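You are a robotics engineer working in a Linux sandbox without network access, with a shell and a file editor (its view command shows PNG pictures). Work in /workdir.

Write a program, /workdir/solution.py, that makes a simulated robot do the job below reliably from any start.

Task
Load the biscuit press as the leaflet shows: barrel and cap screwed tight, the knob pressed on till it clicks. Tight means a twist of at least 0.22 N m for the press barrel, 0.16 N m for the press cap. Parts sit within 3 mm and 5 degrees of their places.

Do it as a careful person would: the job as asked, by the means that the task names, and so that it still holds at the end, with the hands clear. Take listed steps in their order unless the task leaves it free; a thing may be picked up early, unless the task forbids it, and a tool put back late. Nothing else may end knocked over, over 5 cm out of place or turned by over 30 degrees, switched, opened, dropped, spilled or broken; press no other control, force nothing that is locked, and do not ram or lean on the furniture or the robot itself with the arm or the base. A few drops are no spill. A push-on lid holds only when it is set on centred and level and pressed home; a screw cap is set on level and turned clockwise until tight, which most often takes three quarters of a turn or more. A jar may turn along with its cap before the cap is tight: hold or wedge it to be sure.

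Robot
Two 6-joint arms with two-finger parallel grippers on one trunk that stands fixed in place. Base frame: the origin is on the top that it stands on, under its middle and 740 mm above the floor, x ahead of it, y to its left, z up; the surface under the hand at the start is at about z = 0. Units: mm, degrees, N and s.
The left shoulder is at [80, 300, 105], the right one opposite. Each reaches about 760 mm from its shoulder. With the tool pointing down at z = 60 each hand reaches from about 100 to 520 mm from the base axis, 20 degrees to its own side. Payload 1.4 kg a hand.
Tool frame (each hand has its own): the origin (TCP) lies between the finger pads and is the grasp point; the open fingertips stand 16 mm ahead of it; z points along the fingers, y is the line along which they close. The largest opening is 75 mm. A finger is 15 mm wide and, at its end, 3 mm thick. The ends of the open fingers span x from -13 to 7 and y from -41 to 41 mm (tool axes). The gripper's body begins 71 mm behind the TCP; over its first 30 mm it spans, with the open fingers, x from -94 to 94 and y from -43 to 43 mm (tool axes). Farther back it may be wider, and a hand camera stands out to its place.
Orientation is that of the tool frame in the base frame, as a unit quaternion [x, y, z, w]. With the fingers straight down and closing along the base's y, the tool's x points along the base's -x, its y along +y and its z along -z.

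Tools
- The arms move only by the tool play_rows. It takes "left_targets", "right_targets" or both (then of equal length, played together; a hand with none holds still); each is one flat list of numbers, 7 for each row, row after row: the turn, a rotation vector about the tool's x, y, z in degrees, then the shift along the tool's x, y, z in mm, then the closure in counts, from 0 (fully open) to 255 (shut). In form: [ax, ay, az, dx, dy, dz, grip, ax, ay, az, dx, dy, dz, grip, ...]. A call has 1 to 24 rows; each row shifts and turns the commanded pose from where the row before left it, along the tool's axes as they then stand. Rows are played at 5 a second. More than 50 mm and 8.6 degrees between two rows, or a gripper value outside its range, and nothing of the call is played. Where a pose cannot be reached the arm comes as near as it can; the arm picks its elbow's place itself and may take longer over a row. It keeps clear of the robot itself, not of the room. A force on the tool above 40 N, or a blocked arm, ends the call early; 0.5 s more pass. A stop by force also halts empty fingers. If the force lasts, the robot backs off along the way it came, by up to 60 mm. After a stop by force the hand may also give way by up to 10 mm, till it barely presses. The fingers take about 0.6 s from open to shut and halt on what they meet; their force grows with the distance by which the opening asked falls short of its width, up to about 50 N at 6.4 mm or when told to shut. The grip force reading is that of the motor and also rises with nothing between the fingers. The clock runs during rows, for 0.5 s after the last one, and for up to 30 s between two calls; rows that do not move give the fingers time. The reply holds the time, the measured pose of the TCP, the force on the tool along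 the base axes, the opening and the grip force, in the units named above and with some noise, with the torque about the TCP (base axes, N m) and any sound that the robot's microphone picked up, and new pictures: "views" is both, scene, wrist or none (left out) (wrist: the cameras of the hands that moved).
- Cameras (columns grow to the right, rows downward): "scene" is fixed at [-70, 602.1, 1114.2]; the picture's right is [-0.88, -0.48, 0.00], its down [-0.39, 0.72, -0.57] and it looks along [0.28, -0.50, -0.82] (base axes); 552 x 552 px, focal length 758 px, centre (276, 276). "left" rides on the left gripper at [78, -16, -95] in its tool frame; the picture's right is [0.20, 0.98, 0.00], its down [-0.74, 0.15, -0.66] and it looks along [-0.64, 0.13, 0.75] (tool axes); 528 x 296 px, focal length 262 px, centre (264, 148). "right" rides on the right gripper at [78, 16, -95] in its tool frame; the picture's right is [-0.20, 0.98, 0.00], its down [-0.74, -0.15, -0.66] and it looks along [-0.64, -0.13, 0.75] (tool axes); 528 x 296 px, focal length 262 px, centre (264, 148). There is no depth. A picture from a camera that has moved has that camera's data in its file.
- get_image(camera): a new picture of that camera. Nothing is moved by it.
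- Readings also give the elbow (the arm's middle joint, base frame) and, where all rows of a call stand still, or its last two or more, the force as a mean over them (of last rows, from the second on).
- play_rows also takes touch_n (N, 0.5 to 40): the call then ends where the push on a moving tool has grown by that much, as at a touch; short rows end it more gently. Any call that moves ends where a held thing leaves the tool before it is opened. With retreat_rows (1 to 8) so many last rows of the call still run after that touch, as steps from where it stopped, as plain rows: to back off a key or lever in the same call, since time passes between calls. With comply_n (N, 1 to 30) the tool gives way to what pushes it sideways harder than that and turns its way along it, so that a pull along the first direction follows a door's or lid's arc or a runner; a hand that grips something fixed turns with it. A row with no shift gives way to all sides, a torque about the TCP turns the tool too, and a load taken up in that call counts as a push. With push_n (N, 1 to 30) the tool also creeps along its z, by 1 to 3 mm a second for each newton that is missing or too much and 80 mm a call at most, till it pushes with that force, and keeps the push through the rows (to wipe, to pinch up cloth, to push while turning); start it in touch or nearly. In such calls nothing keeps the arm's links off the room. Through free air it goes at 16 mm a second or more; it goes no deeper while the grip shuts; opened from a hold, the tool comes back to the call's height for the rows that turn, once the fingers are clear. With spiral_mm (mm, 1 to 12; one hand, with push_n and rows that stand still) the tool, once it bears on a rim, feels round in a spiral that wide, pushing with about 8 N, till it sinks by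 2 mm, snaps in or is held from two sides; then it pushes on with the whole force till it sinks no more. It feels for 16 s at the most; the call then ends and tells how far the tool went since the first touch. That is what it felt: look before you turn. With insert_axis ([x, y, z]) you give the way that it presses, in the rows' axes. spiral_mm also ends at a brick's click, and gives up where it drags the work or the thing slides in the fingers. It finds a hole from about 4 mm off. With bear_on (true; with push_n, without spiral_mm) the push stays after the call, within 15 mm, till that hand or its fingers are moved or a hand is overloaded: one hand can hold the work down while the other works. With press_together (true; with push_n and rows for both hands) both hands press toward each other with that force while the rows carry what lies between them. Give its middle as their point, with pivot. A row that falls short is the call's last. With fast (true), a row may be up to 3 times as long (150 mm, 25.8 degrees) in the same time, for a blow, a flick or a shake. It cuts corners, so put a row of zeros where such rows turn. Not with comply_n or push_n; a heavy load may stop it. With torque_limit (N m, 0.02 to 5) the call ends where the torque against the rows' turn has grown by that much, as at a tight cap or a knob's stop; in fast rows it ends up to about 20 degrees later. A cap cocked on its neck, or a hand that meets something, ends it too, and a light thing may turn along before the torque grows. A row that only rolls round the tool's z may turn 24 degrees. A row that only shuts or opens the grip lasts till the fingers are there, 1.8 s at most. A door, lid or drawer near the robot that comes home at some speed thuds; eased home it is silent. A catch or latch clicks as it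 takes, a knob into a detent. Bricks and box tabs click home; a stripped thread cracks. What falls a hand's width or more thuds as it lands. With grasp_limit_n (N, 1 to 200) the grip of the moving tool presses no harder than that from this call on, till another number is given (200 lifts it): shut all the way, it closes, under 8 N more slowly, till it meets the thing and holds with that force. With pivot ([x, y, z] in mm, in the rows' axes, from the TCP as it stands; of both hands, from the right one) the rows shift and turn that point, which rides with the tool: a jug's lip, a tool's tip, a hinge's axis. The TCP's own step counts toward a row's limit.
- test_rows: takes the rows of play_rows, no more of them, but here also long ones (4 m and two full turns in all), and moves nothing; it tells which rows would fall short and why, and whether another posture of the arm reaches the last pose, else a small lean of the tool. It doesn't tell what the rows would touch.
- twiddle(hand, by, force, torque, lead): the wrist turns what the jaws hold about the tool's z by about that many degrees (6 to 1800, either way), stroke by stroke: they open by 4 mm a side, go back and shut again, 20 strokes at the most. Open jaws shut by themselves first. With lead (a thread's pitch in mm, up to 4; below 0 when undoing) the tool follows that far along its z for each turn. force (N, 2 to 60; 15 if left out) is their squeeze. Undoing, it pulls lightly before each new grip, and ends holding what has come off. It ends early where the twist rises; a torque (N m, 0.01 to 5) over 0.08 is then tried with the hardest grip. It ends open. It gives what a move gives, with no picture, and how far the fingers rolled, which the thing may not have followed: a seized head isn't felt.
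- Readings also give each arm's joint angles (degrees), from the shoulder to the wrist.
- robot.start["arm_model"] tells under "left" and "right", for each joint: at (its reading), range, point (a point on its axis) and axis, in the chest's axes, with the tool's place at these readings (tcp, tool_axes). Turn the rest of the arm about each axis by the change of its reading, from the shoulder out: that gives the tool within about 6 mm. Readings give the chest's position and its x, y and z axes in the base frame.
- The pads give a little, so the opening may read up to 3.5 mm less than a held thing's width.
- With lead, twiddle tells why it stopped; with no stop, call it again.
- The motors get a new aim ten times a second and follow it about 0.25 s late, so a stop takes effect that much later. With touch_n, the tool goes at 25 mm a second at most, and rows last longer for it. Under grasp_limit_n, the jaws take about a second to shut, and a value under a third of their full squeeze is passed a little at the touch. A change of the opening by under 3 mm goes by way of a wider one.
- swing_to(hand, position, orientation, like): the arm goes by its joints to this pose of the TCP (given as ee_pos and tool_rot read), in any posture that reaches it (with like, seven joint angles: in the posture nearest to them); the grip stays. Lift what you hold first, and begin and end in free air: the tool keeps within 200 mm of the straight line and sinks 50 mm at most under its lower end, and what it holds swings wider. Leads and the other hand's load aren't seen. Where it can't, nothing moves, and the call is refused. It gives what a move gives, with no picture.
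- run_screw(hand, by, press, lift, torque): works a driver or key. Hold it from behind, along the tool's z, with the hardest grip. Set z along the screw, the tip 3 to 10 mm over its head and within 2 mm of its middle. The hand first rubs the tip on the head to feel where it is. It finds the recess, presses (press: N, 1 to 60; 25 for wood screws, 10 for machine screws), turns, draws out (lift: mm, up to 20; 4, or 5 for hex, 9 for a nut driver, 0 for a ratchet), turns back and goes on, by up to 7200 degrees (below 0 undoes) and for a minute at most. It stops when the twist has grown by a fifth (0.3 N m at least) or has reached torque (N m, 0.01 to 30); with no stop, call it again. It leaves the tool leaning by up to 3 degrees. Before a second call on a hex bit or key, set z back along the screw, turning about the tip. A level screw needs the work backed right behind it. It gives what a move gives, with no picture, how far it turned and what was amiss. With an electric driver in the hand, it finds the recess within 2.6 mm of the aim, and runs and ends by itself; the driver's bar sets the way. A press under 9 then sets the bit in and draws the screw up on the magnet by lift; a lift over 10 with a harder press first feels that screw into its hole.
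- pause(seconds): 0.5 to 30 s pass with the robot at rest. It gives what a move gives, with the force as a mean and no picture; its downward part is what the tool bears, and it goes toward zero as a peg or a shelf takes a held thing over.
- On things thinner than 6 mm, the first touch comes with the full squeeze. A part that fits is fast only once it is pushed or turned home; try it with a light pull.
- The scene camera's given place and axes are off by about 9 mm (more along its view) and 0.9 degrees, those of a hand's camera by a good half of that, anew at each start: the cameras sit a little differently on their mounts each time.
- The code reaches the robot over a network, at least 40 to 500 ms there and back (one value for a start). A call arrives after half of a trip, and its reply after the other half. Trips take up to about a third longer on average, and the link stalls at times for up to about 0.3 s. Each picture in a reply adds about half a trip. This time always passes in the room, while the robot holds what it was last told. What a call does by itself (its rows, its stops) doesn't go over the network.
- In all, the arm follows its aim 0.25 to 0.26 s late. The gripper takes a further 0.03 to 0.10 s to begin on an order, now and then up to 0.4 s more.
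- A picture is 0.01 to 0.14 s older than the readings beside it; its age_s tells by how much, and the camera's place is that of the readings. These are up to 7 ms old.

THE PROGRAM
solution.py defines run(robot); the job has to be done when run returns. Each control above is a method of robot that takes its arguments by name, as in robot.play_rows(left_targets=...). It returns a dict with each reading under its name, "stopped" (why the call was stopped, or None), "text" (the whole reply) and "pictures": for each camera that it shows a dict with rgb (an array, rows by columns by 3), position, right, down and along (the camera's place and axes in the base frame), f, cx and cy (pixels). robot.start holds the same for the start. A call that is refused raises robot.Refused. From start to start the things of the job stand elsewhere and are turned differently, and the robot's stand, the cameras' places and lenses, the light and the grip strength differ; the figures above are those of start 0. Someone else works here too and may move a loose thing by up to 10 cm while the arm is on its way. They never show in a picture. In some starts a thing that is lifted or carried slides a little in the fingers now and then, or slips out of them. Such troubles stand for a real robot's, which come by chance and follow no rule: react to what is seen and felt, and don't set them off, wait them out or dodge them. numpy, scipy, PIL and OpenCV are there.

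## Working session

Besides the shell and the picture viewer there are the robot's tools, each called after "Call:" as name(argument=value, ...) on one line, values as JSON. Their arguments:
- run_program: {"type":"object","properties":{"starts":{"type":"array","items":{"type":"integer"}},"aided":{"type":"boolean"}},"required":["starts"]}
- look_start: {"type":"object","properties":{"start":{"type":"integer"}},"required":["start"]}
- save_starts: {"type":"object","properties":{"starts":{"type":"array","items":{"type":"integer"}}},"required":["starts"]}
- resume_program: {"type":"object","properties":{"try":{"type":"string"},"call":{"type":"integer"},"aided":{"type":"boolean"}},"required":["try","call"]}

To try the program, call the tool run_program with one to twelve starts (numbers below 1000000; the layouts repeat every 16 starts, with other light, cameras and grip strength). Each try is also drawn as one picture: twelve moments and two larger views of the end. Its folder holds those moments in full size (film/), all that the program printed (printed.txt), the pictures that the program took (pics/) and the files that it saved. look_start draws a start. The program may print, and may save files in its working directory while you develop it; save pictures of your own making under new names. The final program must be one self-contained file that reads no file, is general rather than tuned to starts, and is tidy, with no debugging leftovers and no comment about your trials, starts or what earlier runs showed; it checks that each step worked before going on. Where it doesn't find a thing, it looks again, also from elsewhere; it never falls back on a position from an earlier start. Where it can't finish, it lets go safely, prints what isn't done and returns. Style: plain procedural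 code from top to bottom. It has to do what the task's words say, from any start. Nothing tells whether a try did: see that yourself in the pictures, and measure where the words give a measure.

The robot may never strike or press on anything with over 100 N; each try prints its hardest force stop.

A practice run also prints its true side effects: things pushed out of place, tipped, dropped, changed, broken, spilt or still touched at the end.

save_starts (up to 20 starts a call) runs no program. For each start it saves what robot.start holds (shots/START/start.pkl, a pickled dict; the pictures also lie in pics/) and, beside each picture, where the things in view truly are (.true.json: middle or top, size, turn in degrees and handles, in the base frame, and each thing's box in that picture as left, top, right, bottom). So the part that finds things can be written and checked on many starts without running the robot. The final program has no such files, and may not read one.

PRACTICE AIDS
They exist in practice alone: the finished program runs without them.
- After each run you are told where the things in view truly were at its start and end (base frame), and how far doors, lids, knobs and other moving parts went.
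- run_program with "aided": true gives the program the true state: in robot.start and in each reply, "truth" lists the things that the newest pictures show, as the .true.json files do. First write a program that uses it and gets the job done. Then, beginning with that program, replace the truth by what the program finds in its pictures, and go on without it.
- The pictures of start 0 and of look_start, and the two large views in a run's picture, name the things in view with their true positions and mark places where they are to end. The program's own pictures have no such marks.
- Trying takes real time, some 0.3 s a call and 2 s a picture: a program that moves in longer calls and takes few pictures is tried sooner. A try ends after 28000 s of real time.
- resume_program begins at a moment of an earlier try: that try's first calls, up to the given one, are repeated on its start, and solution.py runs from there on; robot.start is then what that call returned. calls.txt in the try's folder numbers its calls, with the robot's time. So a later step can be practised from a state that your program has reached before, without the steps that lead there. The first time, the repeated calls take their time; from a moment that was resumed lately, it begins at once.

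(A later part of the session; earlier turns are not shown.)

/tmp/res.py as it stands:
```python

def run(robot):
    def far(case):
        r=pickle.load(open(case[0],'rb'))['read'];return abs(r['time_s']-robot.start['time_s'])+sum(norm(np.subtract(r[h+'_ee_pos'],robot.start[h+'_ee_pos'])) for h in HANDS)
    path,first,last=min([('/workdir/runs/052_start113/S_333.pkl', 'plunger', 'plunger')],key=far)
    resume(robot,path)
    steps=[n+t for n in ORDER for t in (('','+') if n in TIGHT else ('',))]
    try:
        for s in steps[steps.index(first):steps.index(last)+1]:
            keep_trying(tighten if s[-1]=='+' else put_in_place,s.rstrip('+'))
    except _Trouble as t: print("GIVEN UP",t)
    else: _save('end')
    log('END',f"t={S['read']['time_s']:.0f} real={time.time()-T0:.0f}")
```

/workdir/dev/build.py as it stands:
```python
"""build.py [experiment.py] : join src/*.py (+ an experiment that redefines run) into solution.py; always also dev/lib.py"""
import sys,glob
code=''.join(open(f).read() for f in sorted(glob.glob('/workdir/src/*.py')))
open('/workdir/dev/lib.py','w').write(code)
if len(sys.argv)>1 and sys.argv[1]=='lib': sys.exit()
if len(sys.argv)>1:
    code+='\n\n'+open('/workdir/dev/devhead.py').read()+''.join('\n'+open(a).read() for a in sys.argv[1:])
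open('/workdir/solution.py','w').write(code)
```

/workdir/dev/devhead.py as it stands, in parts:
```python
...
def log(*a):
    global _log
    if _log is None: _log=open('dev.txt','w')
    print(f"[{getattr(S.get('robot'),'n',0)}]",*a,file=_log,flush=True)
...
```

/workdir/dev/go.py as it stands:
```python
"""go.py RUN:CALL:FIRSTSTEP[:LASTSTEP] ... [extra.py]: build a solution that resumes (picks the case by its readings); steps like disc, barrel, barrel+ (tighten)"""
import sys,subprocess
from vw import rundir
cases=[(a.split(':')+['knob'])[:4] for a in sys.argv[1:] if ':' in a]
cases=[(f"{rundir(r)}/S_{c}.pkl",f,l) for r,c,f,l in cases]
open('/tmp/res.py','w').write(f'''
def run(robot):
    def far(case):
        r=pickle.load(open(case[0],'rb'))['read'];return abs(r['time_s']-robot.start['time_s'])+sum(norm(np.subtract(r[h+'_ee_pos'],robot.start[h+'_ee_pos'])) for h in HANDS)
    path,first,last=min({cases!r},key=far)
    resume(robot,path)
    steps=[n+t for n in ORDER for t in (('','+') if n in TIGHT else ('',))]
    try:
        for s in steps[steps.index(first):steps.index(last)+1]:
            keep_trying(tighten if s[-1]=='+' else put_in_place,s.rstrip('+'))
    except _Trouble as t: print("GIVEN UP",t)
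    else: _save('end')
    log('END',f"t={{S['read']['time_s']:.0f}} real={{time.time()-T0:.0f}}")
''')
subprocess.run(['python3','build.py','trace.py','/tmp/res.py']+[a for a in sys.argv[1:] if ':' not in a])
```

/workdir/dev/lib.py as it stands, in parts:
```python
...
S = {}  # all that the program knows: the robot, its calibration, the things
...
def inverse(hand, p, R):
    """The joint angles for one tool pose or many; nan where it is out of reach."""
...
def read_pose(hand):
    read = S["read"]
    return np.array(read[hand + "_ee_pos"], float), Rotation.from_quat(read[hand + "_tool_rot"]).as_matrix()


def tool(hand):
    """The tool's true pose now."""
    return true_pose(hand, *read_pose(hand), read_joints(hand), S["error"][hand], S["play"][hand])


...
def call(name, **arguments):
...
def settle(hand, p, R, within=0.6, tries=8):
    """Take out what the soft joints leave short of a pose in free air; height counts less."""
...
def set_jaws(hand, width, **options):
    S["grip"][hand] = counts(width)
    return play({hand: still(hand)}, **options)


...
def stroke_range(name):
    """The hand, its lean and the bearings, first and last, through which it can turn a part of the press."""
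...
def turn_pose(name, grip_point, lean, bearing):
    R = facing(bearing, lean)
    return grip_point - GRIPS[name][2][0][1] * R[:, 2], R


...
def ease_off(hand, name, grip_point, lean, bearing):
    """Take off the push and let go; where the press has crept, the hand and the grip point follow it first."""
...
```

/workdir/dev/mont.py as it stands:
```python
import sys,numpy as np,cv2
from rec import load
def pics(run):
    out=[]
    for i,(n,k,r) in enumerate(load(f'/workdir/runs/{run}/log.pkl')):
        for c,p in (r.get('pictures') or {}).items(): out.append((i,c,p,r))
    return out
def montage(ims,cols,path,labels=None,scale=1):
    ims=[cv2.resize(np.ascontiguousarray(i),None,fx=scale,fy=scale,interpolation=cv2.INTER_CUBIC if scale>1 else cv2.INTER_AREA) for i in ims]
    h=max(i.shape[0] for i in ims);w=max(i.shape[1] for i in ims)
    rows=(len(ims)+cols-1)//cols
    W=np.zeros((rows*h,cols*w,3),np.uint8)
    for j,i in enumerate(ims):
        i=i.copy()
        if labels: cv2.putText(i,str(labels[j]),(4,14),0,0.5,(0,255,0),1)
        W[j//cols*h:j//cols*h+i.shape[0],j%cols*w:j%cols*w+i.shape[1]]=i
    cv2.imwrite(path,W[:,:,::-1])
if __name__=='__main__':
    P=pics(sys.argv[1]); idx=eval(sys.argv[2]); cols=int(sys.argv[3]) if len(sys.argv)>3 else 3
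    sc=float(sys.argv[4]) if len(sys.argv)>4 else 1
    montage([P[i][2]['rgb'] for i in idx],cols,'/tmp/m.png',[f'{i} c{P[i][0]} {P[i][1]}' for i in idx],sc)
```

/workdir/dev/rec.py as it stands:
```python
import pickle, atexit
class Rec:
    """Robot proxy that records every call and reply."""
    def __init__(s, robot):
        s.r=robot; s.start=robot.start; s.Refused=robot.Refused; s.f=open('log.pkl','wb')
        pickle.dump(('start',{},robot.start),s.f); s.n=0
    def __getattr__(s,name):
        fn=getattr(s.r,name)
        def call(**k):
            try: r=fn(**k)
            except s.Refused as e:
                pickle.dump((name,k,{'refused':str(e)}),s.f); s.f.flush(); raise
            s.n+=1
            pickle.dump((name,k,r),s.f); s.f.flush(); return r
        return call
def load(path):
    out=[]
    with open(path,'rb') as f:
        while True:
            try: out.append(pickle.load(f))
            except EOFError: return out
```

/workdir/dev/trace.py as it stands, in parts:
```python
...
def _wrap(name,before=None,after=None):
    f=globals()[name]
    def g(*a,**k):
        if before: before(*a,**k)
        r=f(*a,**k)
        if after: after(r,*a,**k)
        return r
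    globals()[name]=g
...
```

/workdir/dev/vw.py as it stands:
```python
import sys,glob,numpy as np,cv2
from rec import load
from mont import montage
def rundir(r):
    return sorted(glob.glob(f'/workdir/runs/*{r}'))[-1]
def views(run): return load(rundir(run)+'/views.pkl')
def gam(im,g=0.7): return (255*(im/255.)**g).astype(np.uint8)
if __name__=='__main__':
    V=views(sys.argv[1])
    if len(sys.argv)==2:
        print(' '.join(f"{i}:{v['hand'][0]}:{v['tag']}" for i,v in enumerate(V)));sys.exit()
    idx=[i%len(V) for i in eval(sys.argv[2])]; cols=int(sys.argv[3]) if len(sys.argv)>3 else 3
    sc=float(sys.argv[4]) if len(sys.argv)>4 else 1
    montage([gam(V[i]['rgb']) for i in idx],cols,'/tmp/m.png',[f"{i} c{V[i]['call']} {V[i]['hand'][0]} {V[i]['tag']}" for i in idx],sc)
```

View /tmp/v/a.png

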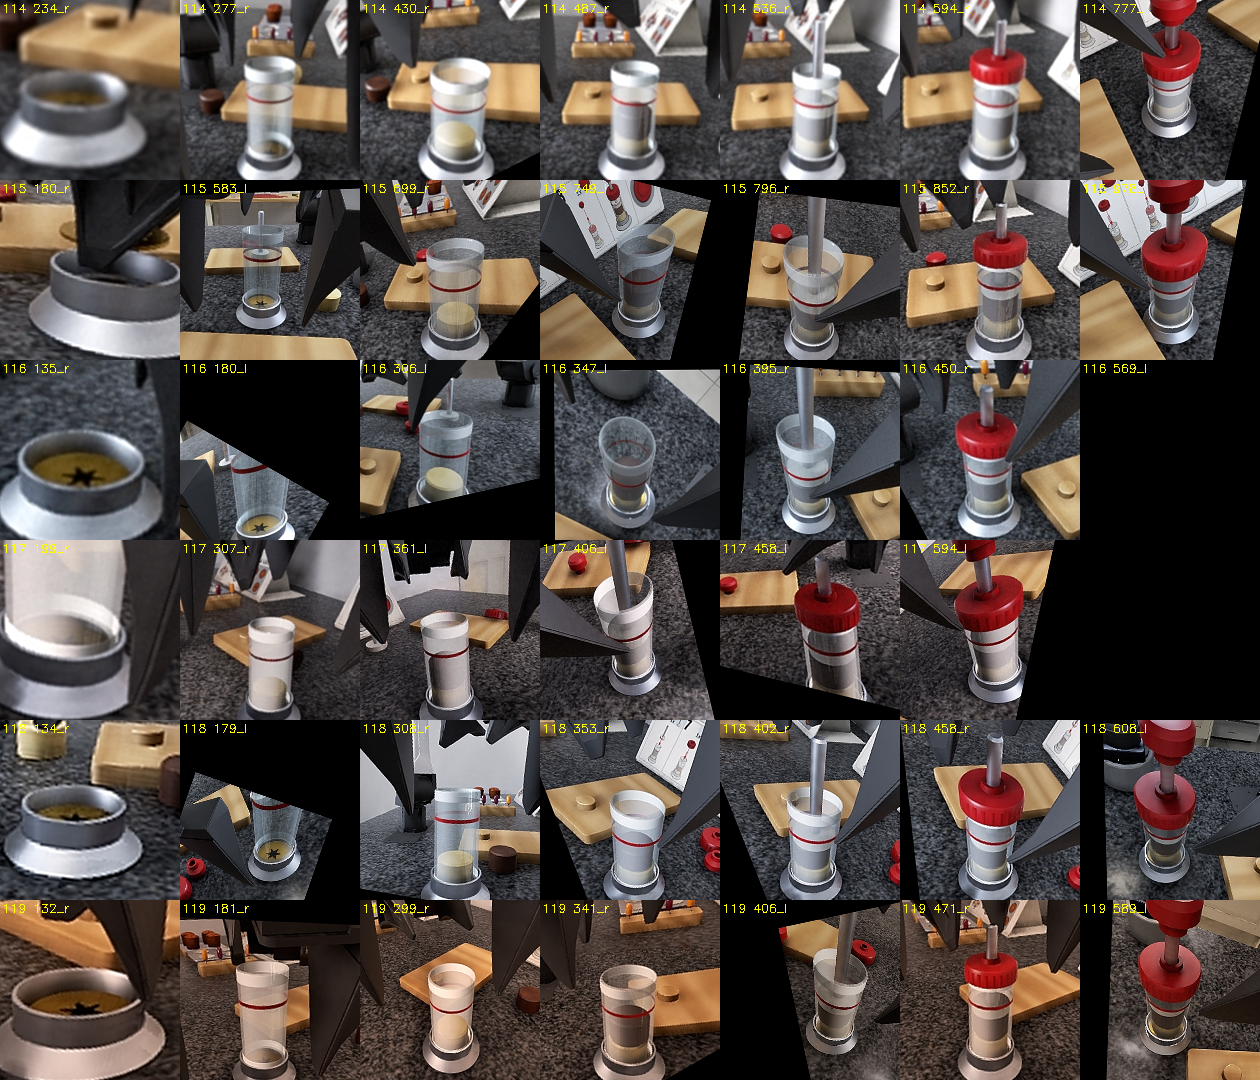

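View /tmp/v/b.png

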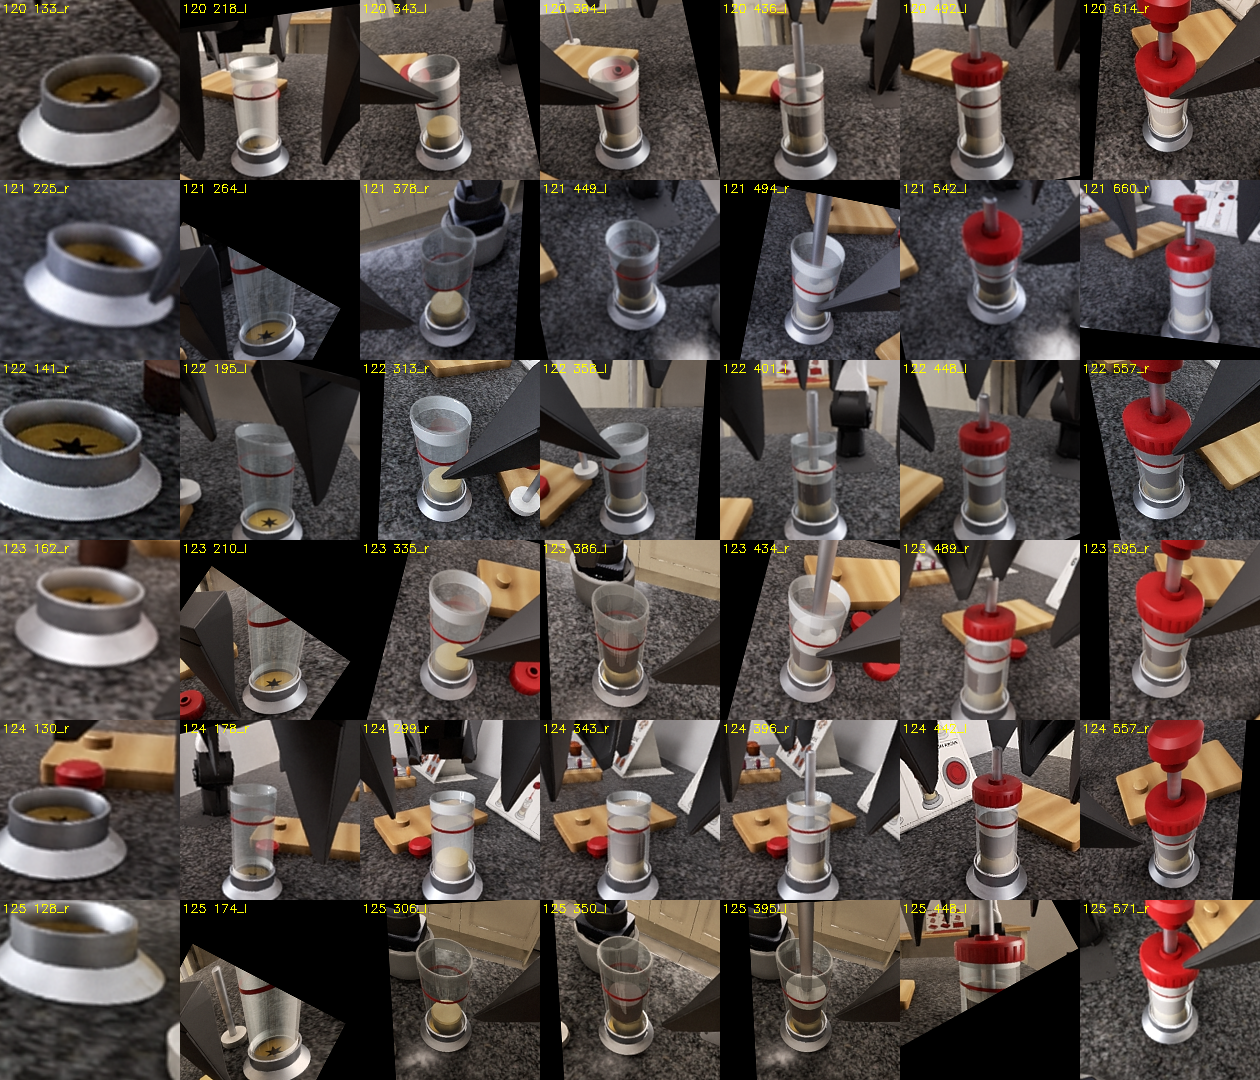

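```bash
cd /workdir/dev; cat lg.py; cat trace.py | head -70; ls ../runs/052_start103 | grep -v S_ ; diff <(sed -n '/-- screwing/,/the whole job/p' ../runs/052_start103/solution.py) <(sed -n '/-- screwing/,/the whole job/p' ../solution.py) && echo same screwing code
```

```text
"""lg.py RUN a b hand: readings of calls"""
import sys,numpy as np
from vw import *
L=load(rundir(sys.argv[1])+'/log.pkl');off=sum(1 for _ in open(rundir(sys.argv[1])+'/calls.txt'))-len(L)+1
h={'l':'left','r':'right'}[sys.argv[4]]
for i in range(int(sys.argv[2]),int(sys.argv[3])+1):
    n,k,r=L[i-off]
    if n=='get_image': print(i,'img',k['camera']);continue
    if n=='test_rows': print(i,'test',r['text'][:150]);continue
    t=np.array(k.get(h+'_targets',[])).reshape(-1,7)
    print(i,len(t),t[:,:6].sum(0).round(1) if len(t) else '',t[-1,6].round() if len(t) else '',{a:b for a,b in k.items() if 'targets' not in a},r[h+'_ee_pos'],'F',r[h+'_wrist_force'],'w',r[h+'_width'],'q',np.delete(r[h+'_joint angles'],2).round().astype(int),r['stopped'] or '')
# ---- development tracing: wraps the program's functions, logs to dev.txt
import functools,traceback
def desc(t): return f"{t['name']} {t['at'].round(1)} tilt {angle(axis_of(t),UP):.1f}@{bearing_of(axis_of(t)):.0f} fit {t.get('fit',0):.2f}"
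def _wrap(name,before=None,after=None):
    f=globals()[name]
    def g(*a,**k):
        if before: before(*a,**k)
        r=f(*a,**k)
        if after: after(r,*a,**k)
        return r
    globals()[name]=g
def _seen(v,hand):
    S['nv']=S.get('nv',-1)+1;v['i']=S['nv'];keep(v)
def _ids(V): return [f"{v['i']}{v['hand'][0]}"+('!' if v.get('located',99)<20 else '') for v in V]
def _called(r,name,**k):
    ex=[l for l in r.get('text','').split('\n') if l.strip() and not l.startswith(("stops so far",'left_','right_','chest','time_s','left joints','right joints'))]
    if ex: log('   robot:',' / '.join(ex)[:200])
def _held(hand): 
    h=S['held'][hand];return f"held {h['at'].round(1)} lean {np.degrees(np.arctan2(-axis_of(h)[0],-axis_of(h)[2])):.1f} y{np.degrees(axis_of(h)[1]):.1f} fit {h.get('fit',0):.2f}"
def _st(hand):
    o=f"F {np.array(S['read'][hand+'_wrist_force'])} Tz {S['read'][hand+'_ft_torque'][2]} w {opening(hand)}"
    if S['held'][hand] and 'ring' in S['things']: o+=f" foot {(placed(S['held'][hand],*tool(hand))['at']-S['things']['ring']['at']*[1,1,0]).round(1)}"
    return o
def _save(tag):
    pickle.dump({k:v for k,v in S.items() if k not in('robot',)},open(f"S_{S['robot'].n}.pkl",'wb'));log('=====',tag,f"t={S['read']['time_s']:.0f} real={time.time()-T0:.0f}")
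T0=time.time()
_wrap('look',after=_seen)
_wrap('call',after=_called)
_wrap('survey',after=lambda r:[log(' ',desc(t)) for t in S['things'].values()])
_wrap('best_fits',after=lambda r,g,V,*a:'map' in S and len(V)!=16 and r and log('  best_fits',_ids(V)[:4],desc(r[0]),'| next',[(round(angle(axis_of(c),UP)),round(c['fit'],2)) for c in r[1:] if angle(axis_of(c),axis_of(r[0]))>18 or norm(middle(c)-middle(r[0]))>10][:2]))
_wrap('next_move',after=lambda m,part:m and log('  move',m['hand'],f"cost {m['cost']:.1f} lean {np.degrees(np.arctan2(-axis_of(m['held'])[0],-axis_of(m['held'])[2])):.0f} world {angle(m['R'][:,2],-UP):.0f}",'to','press' if m['goal'].get('in_press') else desc(m['goal'])))
_wrap('see_again',after=lambda r,part,V:log('   again',_ids(V),r['name'],f"fit {r['fit']:.2f} d",(middle(r)-middle(part)).round(1)))
_wrap('see_held',after=lambda r,hand,V:log('   in hand',_ids(V),_held(hand)))
_wrap('lower',after=lambda r,hand,g,R,h:log('   lowered',h,_st(hand)))
_wrap('line_up',after=lambda r,hand,*a:log('   lined up',_st(hand),'goal',(r[0]['at']-S['things']['ring']['at']).round(1)))
_wrap('press_home',after=lambda r,hand,*a:log('   pressed',_st(hand)))
_wrap('seated_error',after=lambda r,name,h,V:log('   seated',_ids(V),name,f'{r:.2f}',desc(S['last_fit']),'ring',S['things']['ring']['at'].round(1)))
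_wrap('fit_thing',after=lambda r,*a,**k:S.update(last_fit=r))
_wrap('swing',after=lambda r,hand,name,g,lean,a,b,push=0,*x,**k:push and log(f'   swing {hand} lean {lean} push {push} turned {a-r[0]:.0f} of {a-b:.0f} stop {r[1]} z {tool(hand)[0][2]:.1f}',_st(hand)))
_wrap('put_in_place',before=lambda name:_save('put '+name))
_wrap('tighten',before=lambda name:_save('tighten '+name))
_Trouble=Trouble
def _init(s,m): Exception.__init__(s,m);log('TROUBLE',m,'<',' '.join(f.name for f in traceback.extract_stack()[-2:3:-1] if f.name!='g'),'fit %.2f'%S.get('last_fit',{}).get('fit',0))
Trouble.__init__=_init
_wrap('fit_anyhow',after=lambda r,*a:log('   anyhow',desc(r)))
_wrap('press_in',before=lambda d:log('   press in',desc(d)))
_run=run
def run(robot):
    _run(Rec(robot));log('END',f"t={S['read']['time_s']:.0f} real={time.time()-T0:.0f}")
def resume(robot,path):
    S.clear();S.update(pickle.load(open(path,'rb')));S['robot']=Rec(robot);S['robot'].n=int(path.split('_')[-1][:-4]);S['read'].update({k:v for k,v in robot.start.items() if k!='pictures'});S['nv']=-1;S.setdefault('clicked',False);S.setdefault('shyness',10.0);note_known_table()
TRIES=6
_wrap('shove',before=lambda p:log('   shove',desc(p)))
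calls.txt
dev.txt
film
film.png
log.pkl
pics
printed.txt
solution.py
views.pkl
same screwing code
```

```bash
cd /workdir/dev; cat > tq.py <<'EOF'
"""tq.py RUN: twist (N m, about the press's axis ~ base z) at the torque stops and at the end of the last 12 degrees, less what free turning reads"""
import sys,glob,numpy as np
from vw import *
for d in sorted(glob.glob(f'/workdir/runs/{sys.argv[1]}_start*')):
    L=load(d+'/log.pkl');out=[];free=[];i=0;cur=[]
    for i,(n,k,r) in enumerate(L):
        if n=='play_rows' and 'torque_limit' in k:
            h='left' if 'left_targets' in k else 'right'
            tz=r[h+'_ft_torque'][2];st='torque' in (r['stopped'] or '')
            cur.append((i,k['torque_limit'],tz,st,h))
    for lim in (0.29,0.23):
        c=[x for x in cur if x[1]==lim]
        if not c: continue
        fr=np.median([x[2] for x in c if not x[3]]);i,_,_,_,h=c[-1]
        out.append(f"{'barrel' if lim>.25 else 'cap'} free {fr:+.2f} stops {[x[2] for x in c if x[3]]} last12 {L[i+2][2][h+'_ft_torque'][2]:+.2f} net {abs(L[i+2][2][h+'_ft_torque'][2]-fr):.2f}")
    print(d[-3:],' | '.join(out))
EOF
python3 tq.py 052; grep -m3 -i "torque" ../runs/052_start103/dev.txt | cut -c1-260
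```

```text
102 barrel free +0.05 stops [0.09, -0.02] last12 +0.38 net 0.33 | cap free +0.05 stops [0.0, -0.03] last12 +0.22 net 0.17
103 barrel free +0.05 stops [0.03, 0.01] last12 +0.24 net 0.19 | cap free +0.04 stops [0.03, -0.05] last12 +0.33 net 0.29
104 barrel free +0.05 stops [-0.02, 0.06] last12 +0.28 net 0.23 | cap free +0.06 stops [-0.06, -0.04] last12 +0.27 net 0.21
105 barrel free +0.03 stops [-0.03, 0.01] last12 +0.26 net 0.23 | cap free +0.04 stops [-0.02, -0.04] last12 +0.35 net 0.31
106 barrel free +0.04 stops [0.02, 0.01] last12 +0.33 net 0.29 | cap free +0.06 stops [0.02, -0.06] last12 +0.30 net 0.24
107 barrel free +0.04 stops [-0.04, 0.01] last12 +0.20 net 0.16 | cap free +0.06 stops [0.02, 0.02] last12 +0.32 net 0.27
108 barrel free +0.06 stops [0.0, -0.07] last12 +0.29 net 0.23 | cap free +0.02 stops [-0.05, -0.02] last12 +0.34 net 0.32
109 barrel free +0.03 stops [-0.01, -0.01] last12 +0.27 net 0.25 | cap free +0.03 stops [-0.04, -0.02] last12 +0.32 net 0.29
110 barrel free +0.03 stops [-0.03, 0.02] last12 +0.52 net 0.49 | cap free +0.03 stops [-0.02, -0.04] last12 +0.36 net 0.33
111 barrel free +0.03 stops [0.01, 0.04] last12 +0.28 net 0.25 | cap free +0.06 stops [-0.03, -0.04] last12 +0.35 net 0.29
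112 barrel free +0.03 stops [-0.01, -0.01] last12 +0.27 net 0.24 | cap free +0.05 stops [0.0, -0.03] last12 +0.12 net 0.07
113 barrel free +0.03 stops [0.02, 0.0] last12 +0.33 net 0.30 | cap free +0.06 stops [-0.03, -0.04] last12 +0.30 net 0.24
[204]    robot: stopped in row 7 (left hand): the torque grew by the amount asked; the commanded pose is now the measured one
[206]    robot: stopped in row 3 (left hand): the torque grew by the amount asked; the commanded pose is now the measured one
[431]    robot: stopped in row 7 (left hand): the torque grew by the amount asked; the commanded pose is now the measured one
```

```bash
cd /workdir/dev; for s in 103 107 112; do echo == $s; grep -E "swing|===== tighten" ../runs/052_start$s/dev.txt | cut -c1-140 | awk '/=====/{print} /push (27|23)/{print}'; done; python3 - <<'EOF'
from vw import *
L=load('/workdir/runs/052_start107/log.pkl')
for n,k,r in L:
    if n=='get_image' and 'truth' in r:
        print(r['truth'][0] if isinstance(r['truth'],list) else r['truth']);break
EOF
cat devhead.py rec.py | head -60
```

```text
== 103
[153] ===== tighten barrel t=244 real=621
[198]    swing left lean 0 push 27.0 turned 44 of 45 stop False z 114.6 F [-2.9  1.7 22.2] Tz 0.03 w 50.7
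[200]    swing left lean 0 push 27.0 turned 44 of 45 stop False z 114.5 F [-0.4  1.6 23.1] Tz 0.07 w 50.7
[202]    swing left lean 0 push 27.0 turned 44 of 45 stop False z 113.7 F [ 1.  -1.6 24.4] Tz 0.04 w 50.7
[204]    swing left lean 0 push 27.0 turned 41 of 45 stop True z 116.4 F [ 0.7 -0.3 -0.4] Tz 0.03 w 50.7
[206]    swing left lean 0 push 27.0 turned 3 of 27 stop True z 116.8 F [0.2 1.8 1. ] Tz 0.01 w 50.7
[208]    swing left lean 0 push 27.0 turned 9 of 12 stop False z 111.5 F [ 3.1 -1.3 24.4] Tz 0.24 w 50.7
[385] ===== tighten cap t=611 real=1027
[427]    swing left lean 0 push 23.0 turned 44 of 45 stop False z 133.3 F [-1.1 -1.6 21.7] Tz 0.03 w 58.1
[429]    swing left lean 0 push 23.0 turned 44 of 45 stop False z 133.1 F [-1.8  1.  19. ] Tz 0.01 w 58.1
[431]    swing left lean 0 push 23.0 turned 34 of 45 stop True z 135.1 F [0.  0.8 0.1] Tz 0.03 w 58.1
[433]    swing left lean 0 push 23.0 turned 2 of 45 stop True z 134.9 F [-0.6  0.4  0.2] Tz -0.05 w 58.1
[435]    swing left lean 0 push 23.0 turned 9 of 12 stop False z 132.6 F [ 1.3 -0.6 22.8] Tz 0.33 w 58.1
== 107
[149] ===== tighten barrel t=248 real=598
[190]    swing left lean 0 push 27.0 turned 45 of 45 stop False z 113.4 F [-2.1  1.1 23. ] Tz -0.02 w 51.0
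[192]    swing left lean 0 push 27.0 turned 44 of 45 stop False z 114.3 F [-0.5  0.1 24.4] Tz 0.03 w 51.0
[194]    swing left lean 0 push 27.0 turned 43 of 45 stop False z 114.0 F [-0.9 -2.  23.2] Tz 0.24 w 51.0
[196]    swing left lean 0 push 27.0 turned 3 of 45 stop True z 116.4 F [-0.9  2.6  1.8] Tz -0.04 w 51.0
[198]    swing left lean 0 push 27.0 turned 10 of 45 stop True z 117.0 F [-0.4 -0.1 -0.4] Tz 0.01 w 51.0
[200]    swing left lean 0 push 27.0 turned 9 of 12 stop False z 113.4 F [ 0.9  0.8 21. ] Tz 0.2 w 51.0
[388] ===== tighten cap t=657 real=1017
[431]    swing left lean 0 push 23.0 turned 44 of 45 stop False z 134.2 F [ 0.4 -2.6 21.7] Tz 0.03 w 58.2
[433]    swing left lean 0 push 23.0 turned 44 of 45 stop False z 133.7 F [-1.  -2.7 21.8] Tz 0.06 w 58.2
[435]    swing left lean 0 push 23.0 turned 29 of 45 stop True z 135.7 F [ 0.7 -0.2  0. ] Tz 0.02 w 58.2
[437]    swing left lean 0 push 23.0 turned 4 of 45 stop True z 135.4 F [-0.5  0.   0.4] Tz 0.02 w 58.2
[439]    swing left lean 0 push 23.0 turned 9 of 12 stop False z 133.1 F [-1.8  0.5 20.6] Tz 0.32 w 58.2
== 112
[174] ===== tighten barrel t=300 real=642
[221]    swing right lean 0 push 27.0 turned 44 of 45 stop False z 115.2 F [-1.1 -1.3 25.8] Tz 0.07 w 51.1
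[223]    swing right lean 0 push 27.0 turned 44 of 45 stop False z 114.6 F [-1.4  0.2 24.4] Tz 0.03 w 51.1
[225]    swing right lean 0 push 27.0 turned 44 of 45 stop False z 114.4 F [-1.2 -0.8 23.8] Tz -0.01 w 51.1
[227]    swing right lean 0 push 27.0 turned 10 of 45 stop True z 116.3 F [-0.8 -2.2 -0.1] Tz -0.01 w 51.1
[229]    swing right lean 0 push 27.0 turned 10 of 45 stop True z 116.1 F [ 0.  -1.8  0.7] Tz -0.01 w 51.0
[231]    swing right lean 0 push 27.0 turned 9 of 12 stop False z 112.8 F [-1.  -2.5 22.3] Tz 0.27 w 51.0
[436] ===== tighten cap t=681 real=1061
[493]    swing right lean 10 push 23.0 turned 44 of 45 stop False z 133.3 F [ 1.5 -0.2 18.7] Tz 0.06 w 58.8
[495]    swing right lean 10 push 23.0 turned 25 of 45 stop True z 134.3 F [ 0.8 -0.1  0.4] Tz 0.0 w 58.8
[497]    swing right lean 10 push 23.0 turned 3 of 45 stop True z 134.2 F [0.1 0.3 0. ] Tz -0.03 w 58.8
[499]    swing right lean 10 push 23.0 turned 10 of 12 stop False z 133.0 F [ 0.5 -2.2 16.4] Tz 0.12 w 58.8
{'name': 'press foot ring', 'centre': [428.0, 74.0, 15.0], 'size': [82.0, 82.0, 30.0], 'yaw': 176.0, 'tilt': 0, 'foot_top_z': [0.0, 30.0]}
import sys, time, pickle
sys.path.insert(0,'/workdir/dev')
from rec import Rec
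np.set_printoptions(precision=2,suppress=True,linewidth=200)
_log=None
def log(*a):
    global _log
    if _log is None: _log=open('dev.txt','w')
    print(f"[{getattr(S.get('robot'),'n',0)}]",*a,file=_log,flush=True)
_views=None
def keep(view,tag=''):
    global _views
    if _views is None: _views=open('views.pkl','wb')
    v={k:view[k] for k in ('hand','rgb','q','read','opening','play','K','c','R','p','tool','located','other','held') if k in view}
    v['tag']=tag; v['call']=S['robot'].n; v['truth']=S['read'].get('truth')
    pickle.dump(v,_views); _views.flush()
import pickle, atexit
class Rec:
    """Robot proxy that records every call and reply."""
    def __init__(s, robot):
        s.r=robot; s.start=robot.start; s.Refused=robot.Refused; s.f=open('log.pkl','wb')
        pickle.dump(('start',{},robot.start),s.f); s.n=0
    def __getattr__(s,name):
        fn=getattr(s.r,name)
        def call(**k):
            try: r=fn(**k)
            except s.Refused as e:
                pickle.dump((name,k,{'refused':str(e)}),s.f); s.f.flush(); raise
            s.n+=1
            pickle.dump((name,k,r),s.f); s.f.flush(); return r
        return call
def load(path):
    out=[]
    with open(path,'rb') as f:
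        while True:
            try: out.append(pickle.load(f))
            except EOFError: return out
```

```bash
cd /workdir/dev; cat > e9.py <<'EOF'
def _yaws(hand):
    o={}
    for cam in (hand,'scene'):
        r=S['robot'].get_image(camera=cam)
        for t in r.get('truth',[]):
            for n in ('ring','barrel','cap'):
                if t['name'].startswith('press') and t['name'].endswith(n): o[n]=(t['yaw'],t['centre'])
    return ' '.join(f"{n} {v[0]:.1f}" for n,v in o.items())+(f" | b-r {(o['barrel'][0]-o['ring'][0])%360:.1f}" if {'barrel','ring'}<=set(o) else '')+(f" c-b {(o['cap'][0]-o['barrel'][0])%360:.1f}" if {'barrel','cap'}<=set(o) else '')
def _lagged(hand):
    q=inverse(hand,*S['aim'][hand])-inverse(hand,*read_pose(hand));return f"lag {q.round(1)}"
_sw=swing
def swing(hand,name,g,lean,a,b,push=0.0,pace=7.5,**k):
    r=_sw(hand,name,g,lean,a,b,push,pace,**k)
    if push>10: log('      Y',_yaws(hand),_lagged(hand))
    if pace==3.0:
        c=r[0]
        for extra in (push,push+5,push+10):
            r=_sw(hand,name,g,lean,c,c-8,extra,2.0);c=r[0];log('      EXTRA',extra,_yaws(hand),_lagged(hand))
    return r
_wrap('ease_off',after=lambda r,hand,*a:log('      eased',_yaws(hand)))
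EOF
python3 go.py "052_start107:149:barrel+:barrel+" "052_start112:436:cap+:cap+" "052_start112:174:barrel+:barrel+" "052_start107:388:cap+:cap+" e9.py
```

```text
(no output)
```

Call:
resume_program(try="052_start107", call=149, aided=true)

```text
start 107: the program ran to its end; ended at 392 s after 97 calls; force stops 0; side effects: none; picture: runs/055_start107/film.png
truly, at the start (base frame, mm): press foot ring middle [428.0, 74.0, 15.0], turned 176.0 degrees; star disc middle [287.0, 250.0, 31.0], turned -90.0 degrees; plain dough roll middle [349.0, 354.0, 15.0], turned -114.0 degrees; cocoa dough roll middle [208.0, 166.0, 15.0], turned 160.0 degrees; press barrel middle [391.0, -69.0, 73.0], turned -161.0 degrees; press cap middle [312.0, 53.0, 12.0], turned 46.0 degrees; plunger knob middle [304.0, 134.0, 13.0], turned -68.0 degrees; dough board middle [355.0, 250.0, 15.0], turned -90.0 degrees; press parts board middle [358.0, -103.0, 9.0], turned -71.0 degrees; apple juice pipette middle [380.0, 580.0, 37.0], turned -90.0 degrees; grape juice pipette middle [336.0, 579.0, 37.0], turned -90.0 degrees; biscuit press leaflet middle [619.0, 80.0, 133.0], turned -93.0 degrees; grape juice pipette middle [292.0, 581.0, 37.0], turned -90.0 degrees; pipette rack middle [315.0, 580.0, 15.0], turned -90.0 degrees; four cup tin middle [315.0, 725.0, 14.0], turned -90.0 degrees
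truly, at the end (base frame, mm): press foot ring middle [185.0, 49.0, 15.0], turned 103.0 degrees; star disc middle [184.0, 49.0, 17.0], turned -163.0 degrees; plain dough roll middle [349.0, 354.0, 15.0], turned -114.0 degrees; cocoa dough roll middle [208.0, 166.0, 15.0], turned 160.0 degrees; press plunger middle [333.0, -167.0, 71.0], turned 40.0 degrees; press barrel middle [185.0, 49.0, 73.0], turned -179.0 degrees; press cap middle [312.0, 53.0, 12.0], turned 46.0 degrees; plunger knob middle [304.0, 134.0, 13.0], turned -68.0 degrees; press parts board middle [358.0, -103.0, 9.0], turned -71.0 degrees; dough board middle [355.0, 250.0, 15.0], turned -90.0 degrees; biscuit press leaflet middle [619.0, 80.0, 133.0], turned -93.0 degrees
```

```bash
cd /workdir; d=$(ls -d runs/*_start107 | tail -1); grep -E "swing|  Y |EXTRA|eased|TROUBLE" $d/dev.txt | cut -c1-150 | tail -24
```

```text
[167]       eased ring 139.0 barrel 29.0 cap 46.0 | b-r 250.0 c-b 17.0
[174]    swing left lean 0 push 9.0 turned 199 of 200 stop False z 119.2 F [ 0.3 -1.2  7.7] Tz 0.05 w 51.0
[179]       eased ring 138.0 barrel -170.0 cap 46.0 | b-r 52.0 c-b 216.0
[186]    swing left lean 0 push 9.0 turned 198 of 200 stop False z 118.9 F [ 0.6 -0.1  9.1] Tz 0.05 w 51.2
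[191]       eased ring 122.0 barrel -8.0 cap 46.0 | b-r 230.0 c-b 54.0
[197]    swing left lean 0 push 27.0 turned 44 of 45 stop False z 114.5 F [-2.2 -0.8 25.1] Tz 0.02 w 51.2
[199]       Y ring 122.0 barrel -53.0 cap 46.0 | b-r 185.0 c-b 99.0 lag [ 0.1  5.2  2.8 -2.1  5.8 -0.7]
[201]    swing left lean 0 push 27.0 turned 44 of 45 stop False z 114.4 F [-0.1 -0.1 24.4] Tz 0.04 w 51.2
[203]       Y ring 122.0 barrel -97.0 cap 46.0 | b-r 141.0 c-b 143.0 lag [ 0.1  4.9  2.9 -4.2  1.9 -0.3]
[205]    swing left lean 0 push 27.0 turned 44 of 45 stop False z 114.1 F [-0.8 -2.  24.4] Tz 0.05 w 51.2
[207]       Y ring 122.0 barrel -141.0 cap 46.0 | b-r 97.0 c-b 187.0 lag [ 0.2  4.6  3.3 -3.5 -2.2 -0.5]
[209]    swing left lean 0 push 27.0 turned 17 of 45 stop True z 116.5 F [ 0.  -0.6 -0.8] Tz 0.0 w 51.2
[211]       Y ring 122.0 barrel -158.0 cap 46.0 | b-r 80.0 c-b 204.0 lag [0. 0. 0. 0. 0. 0.]
[213]    swing left lean 0 push 27.0 turned 1 of 45 stop True z 116.4 F [ 0.4  0.7 -0.2] Tz -0.02 w 51.2
[215]       Y ring 123.0 barrel -159.0 cap 46.0 | b-r 78.0 c-b 205.0 lag [0. 0. 0. 0. 0. 0.]
[217]    swing left lean 0 push 27.0 turned 9 of 12 stop False z 114.2 F [ 0.6  2.9 22.3] Tz 0.16 w 51.2
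[219]       Y ring 114.0 barrel -167.0 cap 46.0 | b-r 79.0 c-b 213.0 lag [ 0.4  3.7  4.2 -2.9 -5.5 -1.6]
[221]    swing left lean 0 push 27.0 turned 5 of 8 stop False z 114.0 F [ 1.3  3.2 21.3] Tz 0.16 w 51.2
[223]       EXTRA 27.0 ring 109.0 barrel -172.0 cap 46.0 | b-r 79.0 c-b 218.0 lag [ 0.4  3.7  4.1 -2.2 -6.6 -1.8]
[225]    swing left lean 0 push 32.0 turned 4 of 8 stop False z 109.7 F [ 0.6  1.6 24.7] Tz 0.29 w 51.2
[227]       EXTRA 32.0 ring 106.0 barrel -176.0 cap 46.0 | b-r 78.0 c-b 222.0 lag [ 0.4  4.2  4.5 -1.5 -8.2 -2.6]
[229]    swing left lean 0 push 37.0 turned 4 of 8 stop False z 109.1 F [ 0.3  2.3 28.1] Tz 0.5 w 51.2
[231]       EXTRA 37.0 ring 102.0 barrel -180.0 cap 46.0 | b-r 78.0 c-b 226.0 lag [ 0.5  5.   5.3 -0.9 -9.9 -2.8]
[236]       eased ring 103.0 barrel -179.0 cap 46.0 | b-r 78.0 c-b 225.0
```

```bash
cd /workdir/dev; cat > e9.py <<'EOF'
def _yaws(hand):
    o={}
    for cam in (hand,):
        r=S['robot'].get_image(camera=cam)
        for t in r.get('truth',[]):
            for n in ('ring','barrel','cap'):
                if t['name'].startswith('press') and t['name'].endswith(n): o[n]=(t['yaw'],t['centre'])
    return ' '.join(f"{n} {v[0]:.0f}" for n,v in o.items())+f" at {o.get('ring',o.get('barrel',[0,0]))[1]}"
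def _lagged(hand):
    q=inverse(hand,*S['aim'][hand])-inverse(hand,*read_pose(hand));return f"lag6 {q[5]:.1f} Tz {S['read'][hand+'_ft_torque'][2]} F {S['read'][hand+'_wrist_force']} z {tool(hand)[0][2]:.1f} grip {S['read'][hand+'_gripper_force']}"
_sw=swing
def swing(hand,name,g,lean,a,b,push=0.0,pace=7.5,**k):
    r=_sw(hand,name,g,lean,a,b,push,pace,**k)
    if pace==3.0:
        log('  X last12',_lagged(hand));call('pause',seconds=2);log('  X paused',_lagged(hand))
        _,_,first,last=stroke_range(name)
        for extra in (push,push+7):
            ease_off(hand,name,g,lean,r[0]);_sw(hand,name,g,lean,r[0],first);settle(hand,*turn_pose(name,g,lean,first),0.8);set_jaws(hand,0,grasp_limit_n=200);c=first
            for lim in (0.3,0.36,0.42,0.5,0.6):
                r=_sw(hand,name,g,lean,c,c-25,extra,7.5,torque_limit=lim);log(f'  X push {extra} limit {lim} stop {r[1]} turned {c-r[0]:.0f}',_lagged(hand),_yaws(hand));c=r[0]
    return r
EOF
python3 go.py "052_start107:149:barrel+:barrel+" "052_start112:436:cap+:cap+" "052_start112:174:barrel+:barrel+" "052_start103:153:barrel+:barrel+" e9.py
python3 - <<'EOF'
import glob,re
for d in sorted(glob.glob('/workdir/runs/052_*')+glob.glob('/workdir/runs/049_*')):
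    o=[]
    for l in open(d+'/dev.txt'):
        m=re.search(r'push (27|23).0 turned (-?\d+) of (\d+) stop True',l)
        if m: o.append(f"{m[1]}:{m[2]}")
    print(d[-3:],*o,end=' ; ')
EOF
```

```text
100 27:9 27:8 23:39 23:3 ; 101 ; t90 27:4 27:1 23:20 23:4 ; t91 27:18 27:11 ; t92 27:16 27:0 23:33 23:1 ; t93 27:1 27:5 23:2 23:11 ; t94 27:14 27:1 23:5 23:1 ; t95 27:22 27:12 23:41 23:6 ; t96 27:18 27:1 23:18 23:2 ; t97 27:2 27:2 23:18 23:15 23:2 ; t98 27:10 27:4 23:3 23:7 ; t99 27:3 27:13 23:33 23:5 ; 102 27:20 27:0 23:27 23:1 ; 103 27:41 27:3 23:34 23:2 ; 104 27:10 27:11 23:4 23:3 ; 105 27:3 27:1 23:14 23:2 ; 106 27:8 27:2 23:25 23:2 ; 107 27:3 27:10 23:29 23:4 ; 108 27:3 27:5 23:12 23:3 ; 109 27:16 27:12 23:21 23:4 ; 110 27:7 27:1 23:11 23:2 ; 111 27:33 27:1 23:36 23:2 ; 112 27:10 27:10 23:25 23:3 ; 113 27:8 27:4 23:21 23:3 ; 
```

Call:
resume_program(try="052_start107", call=149, aided=true)

```text
start 107: the program ran to its end; ended at 479 s after 126 calls; force stops 0; side effects: none; picture: runs/056_start107/film.png
truly, at the start (base frame, mm): press foot ring middle [428.0, 74.0, 15.0], turned 176.0 degrees; star disc middle [287.0, 250.0, 31.0], turned -90.0 degrees; plain dough roll middle [349.0, 354.0, 15.0], turned -114.0 degrees; cocoa dough roll middle [208.0, 166.0, 15.0], turned 160.0 degrees; press barrel middle [391.0, -69.0, 73.0], turned -161.0 degrees; press cap middle [312.0, 53.0, 12.0], turned 46.0 degrees; plunger knob middle [304.0, 134.0, 13.0], turned -68.0 degrees; dough board middle [355.0, 250.0, 15.0], turned -90.0 degrees; press parts board middle [358.0, -103.0, 9.0], turned -71.0 degrees; apple juice pipette middle [380.0, 580.0, 37.0], turned -90.0 degrees; grape juice pipette middle [336.0, 579.0, 37.0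], turned -90.0 degrees; biscuit press leaflet middle [619.0, 80.0, 133.0], turned -93.0 degrees; grape juice pipette middle [292.0, 581.0, 37.0], turned -90.0 degrees; pipette rack middle [315.0, 580.0, 15.0], turned -90.0 degrees; four cup tin middle [315.0, 725.0, 14.0], turned -90.0 degrees
truly, at the end (base frame, mm): press foot ring middle [161.0, 65.0, 15.0], turned -40.0 degrees; star disc middle [161.0, 67.0, 17.0], turned 52.0 degrees; plain dough roll middle [349.0, 354.0, 15.0], turned -114.0 degrees; cocoa dough roll middle [208.0, 166.0, 15.0], turned 160.0 degrees; press plunger middle [333.0, -167.0, 71.0], turned 40.0 degrees; press barrel middle [161.0, 65.0, 73.0], turned 34.0 degrees; press cap middle [312.0, 53.0, 12.0], turned 46.0 degrees; plunger knob middle [304.0, 134.0, 13.0], turned -68.0 degrees; dough board middle [355.0, 250.0, 15.0], turned -90.0 degrees; press parts board middle [358.0, -103.0, 9.0], turned -71.0 degrees
```

Call:
resume_program(try="052_start112", call=174, aided=true)

```text
start 112: the program ran to its end; ended at 490 s after 121 calls; force stops 0; side effects: none; picture: runs/057_start112/film.png
truly, at the start (base frame, mm): press foot ring middle [340.0, 52.0, 15.0], turned -86.0 degrees; star disc middle [307.0, 194.0, 31.0], turned -90.0 degrees; plain dough roll middle [377.0, 298.0, 15.0], turned -104.0 degrees; cocoa dough roll middle [223.0, 49.0, 15.0], turned 54.0 degrees; press plunger middle [397.0, -160.0, 71.0], turned 151.0 degrees; press barrel middle [245.0, -30.0, 55.0], turned 64.0 degrees; press cap middle [266.0, -245.0, 25.0], turned 173.0 degrees; plunger knob middle [285.0, 279.0, 13.0], turned 89.0 degrees; dough board middle [375.0, 194.0, 15.0], turned -90.0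 degrees; press parts board middle [359.0, -174.0, 9.0], turned -76.0 degrees; apple juice pipette middle [380.0, 530.0, 37.0], turned -90.0 degrees; grape juice pipette middle [336.0, 529.0, 37.0], turned -90.0 degrees; pipette rack middle [315.0, 530.0, 15.0], turned -90.0 degrees; biscuit press leaflet middle [622.0, 22.0, 133.0], turned -91.0 degrees; four cup tin middle [315.0, 675.0, 14.0], turned -90.0 degrees
truly, at the end (base frame, mm): press foot ring middle [127.0, -51.0, 15.0], turned 138.0 degrees; star disc middle [128.0, -52.0, 17.0], turned 24.0 degrees; plain dough roll middle [377.0, 298.0, 15.0], turned -104.0 degrees; cocoa dough roll middle [223.0, 49.0, 15.0], turned 54.0 degrees; press plunger middle [397.0, -160.0, 71.0], turned 151.0 degrees; press barrel middle [127.0, -51.0, 73.0], turned -151.0 degrees; press cap middle [266.0, -245.0, 25.0], turned 173.0 degrees; plunger knob middle [285.0, 279.0, 13.0], turned 89.0 degrees; press parts board middle [359.0, -174.0, 9.0], turned -76.0 degrees; apple juice pipette middle [248.0, 529.0, 37.0], turned -90.0 degrees; dough board middle [375.0, 194.0, 15.0], turned -90.0 degrees; grape juice pipette middle [292.0, 531.0, 37.0], turned -90.0 degrees; grape juice pipette middle [336.0, 529.0, 37.0], turned -90.0 degrees; apple juice pipette middle [380.0, 530.0, 37.0], turned -90.0 degrees; pipette rack middle [315.0, 530.0, 15.0], turned -90.0 degrees; biscuit press leaflet middle [622.0, 22.0, 133.0], turned -91.0 degrees
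```

```bash
cd /workdir; for s in 107 112; do d=$(ls -d runs/*_start$s | tail -1); grep -E "  X |TROUBLE" $d/dev.txt | cut -c1-170 | tail -24; done
```

```text
[212]   X last12 lag6 -1.1 Tz 0.08 F [-5.1, -4.3, 22.8] z 112.5 grip 60.7
[213]   X paused lag6 -0.9 Tz 0.02 F [-4.5, -3.7, 23.2] z 112.3 grip 60.1
[227]   X push 27.0 limit 0.3 stop True turned 11 lag6 0.0 Tz 0.0 F [0.0, -0.5, -0.2] z 116.7 grip 59.4 ring 82 barrel 159 cap 46 at [181.0, 44.0, 15.0]
[230]   X push 27.0 limit 0.36 stop True turned 10 lag6 0.0 Tz -0.04 F [0.0, -0.8, 1.8] z 116.6 grip 60.5 ring 73 barrel 149 cap 46 at [178.0, 40.0, 16.0]
[233]   X push 27.0 limit 0.42 stop True turned 16 lag6 0.0 Tz -0.02 F [1.0, 0.4, -0.3] z 116.7 grip 60.0 ring 58 barrel 134 cap 46 at [177.0, 44.0, 15.0]
[236]   X push 27.0 limit 0.5 stop True turned 4 lag6 0.0 Tz -0.03 F [1.1, -1.8, 2.7] z 116.6 grip 59.6 ring 54 barrel 130 cap 46 at [171.0, 43.0, 16.0]
[239]   X push 27.0 limit 0.6 stop False turned 21 lag6 -2.9 Tz 0.41 F [-3.8, 0.8, 24.8] z 113.1 grip 59.4 ring 33 barrel 109 cap 46 at [169.0, 50.0, 15.0]
[250]   X push 34.0 limit 0.3 stop True turned 0 lag6 0.0 Tz -0.05 F [-0.3, -1.0, 5.7] z 118.5 grip 59.8 ring 34 barrel 110 cap 46 at [166.0, 41.0, 17.0]
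[253]   X push 34.0 limit 0.36 stop True turned 17 lag6 0.0 Tz 0.02 F [-1.1, -0.5, 3.3] z 117.8 grip 59.6 ring 18 barrel 93 cap 46 at [159.0, 44.0, 16.0]
[256]   X push 34.0 limit 0.42 stop True turned 18 lag6 0.0 Tz 0.01 F [-0.8, -0.7, 3.6] z 117.3 grip 59.8 ring 1 barrel 76 cap 46 at [158.0, 50.0, 16.0]
[259]   X push 34.0 limit 0.5 stop False turned 21 lag6 -2.8 Tz 0.37 F [-1.8, -0.3, 30.0] z 109.9 grip 58.9 ring -20 barrel 55 cap 46 at [161.0, 58.0, 15.0]
[262]   X push 34.0 limit 0.6 stop False turned 21 lag6 -3.1 Tz 0.46 F [-3.0, -1.8, 30.0] z 110.1 grip 59.9 ring -41 barrel 34 cap 46 at [161.0, 65.0, 15.0]
[229]   X last12 lag6 2.5 Tz 0.33 F [-2.7, -0.9, 23.2] z 113.4 grip 48.9
[230]   X paused lag6 2.2 Tz 0.21 F [-3.6, -0.7, 21.2] z 113.4 grip 49.2
[242]   X push 27.0 limit 0.3 stop True turned 0 lag6 0.0 Tz -0.02 F [0.3, 1.3, 0.1] z 118.5 grip 49.6 ring -75 barrel -2 cap 173 at [150.0, -64.0, 16.0]
[245]   X push 27.0 limit 0.36 stop False turned 22 lag6 1.7 Tz 0.29 F [2.2, -2.9, 21.2] z 113.1 grip 49.9 ring -95 barrel -23 cap 173 at [142.0, -67.0, 15.0]
[248]   X push 27.0 limit 0.42 stop False turned 21 lag6 2.3 Tz 0.3 F [0.2, -0.5, 23.0] z 113.9 grip 50.0 ring -115 barrel -43 cap 173 at [137.0, -63.0, 15.0]
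[251]   X push 27.0 limit 0.5 stop False turned 21 lag6 2.0 Tz 0.48 F [-0.3, 0.8, 22.5] z 113.7 grip 49.9 ring -135 barrel -64 cap 173 at [136.0, -54.0, 15.0]
[254]   X push 27.0 limit 0.6 stop False turned 22 lag6 1.5 Tz 0.16 F [-1.2, 3.3, 21.4] z 113.8 grip 50.3 ring -157 barrel -85 cap 173 at [140.0, -44.0, 15.0]
[271]   X push 34.0 limit 0.3 stop True turned 0 lag6 0.0 Tz 0.02 F [2.1, 0.6, 2.7] z 118.8 grip 49.7 ring -149 barrel -77 cap 173 at [139.0, -71.0, 17.0]
[274]   X push 34.0 limit 0.36 stop True turned 11 lag6 0.0 Tz 0.03 F [0.2, -1.0, 3.5] z 117.6 grip 49.1 ring -158 barrel -87 cap 173 at [142.0, -79.0, 17.0]
[277]   X push 34.0 limit 0.42 stop False turned 24 lag6 -0.2 Tz 0.16 F [-1.7, -3.3, 28.1] z 111.8 grip 49.6 ring 179 barrel -110 cap 173 at [130.0, -70.0, 15.0]
[280]   X push 34.0 limit 0.5 stop False turned 23 lag6 0.9 Tz 0.31 F [-1.1, -2.4, 27.7] z 109.8 grip 47.4 ring 161 barrel -128 cap 173 at [126.0, -60.0, 15.0]
[283]   X push 34.0 limit 0.6 stop False turned 23 lag6 0.7 Tz 0.22 F [-2.2, -1.5, 26.1] z 109.5 grip 47.4 ring 139 barrel -150 cap 173 at [128.0, -47.0, 15.0]
```

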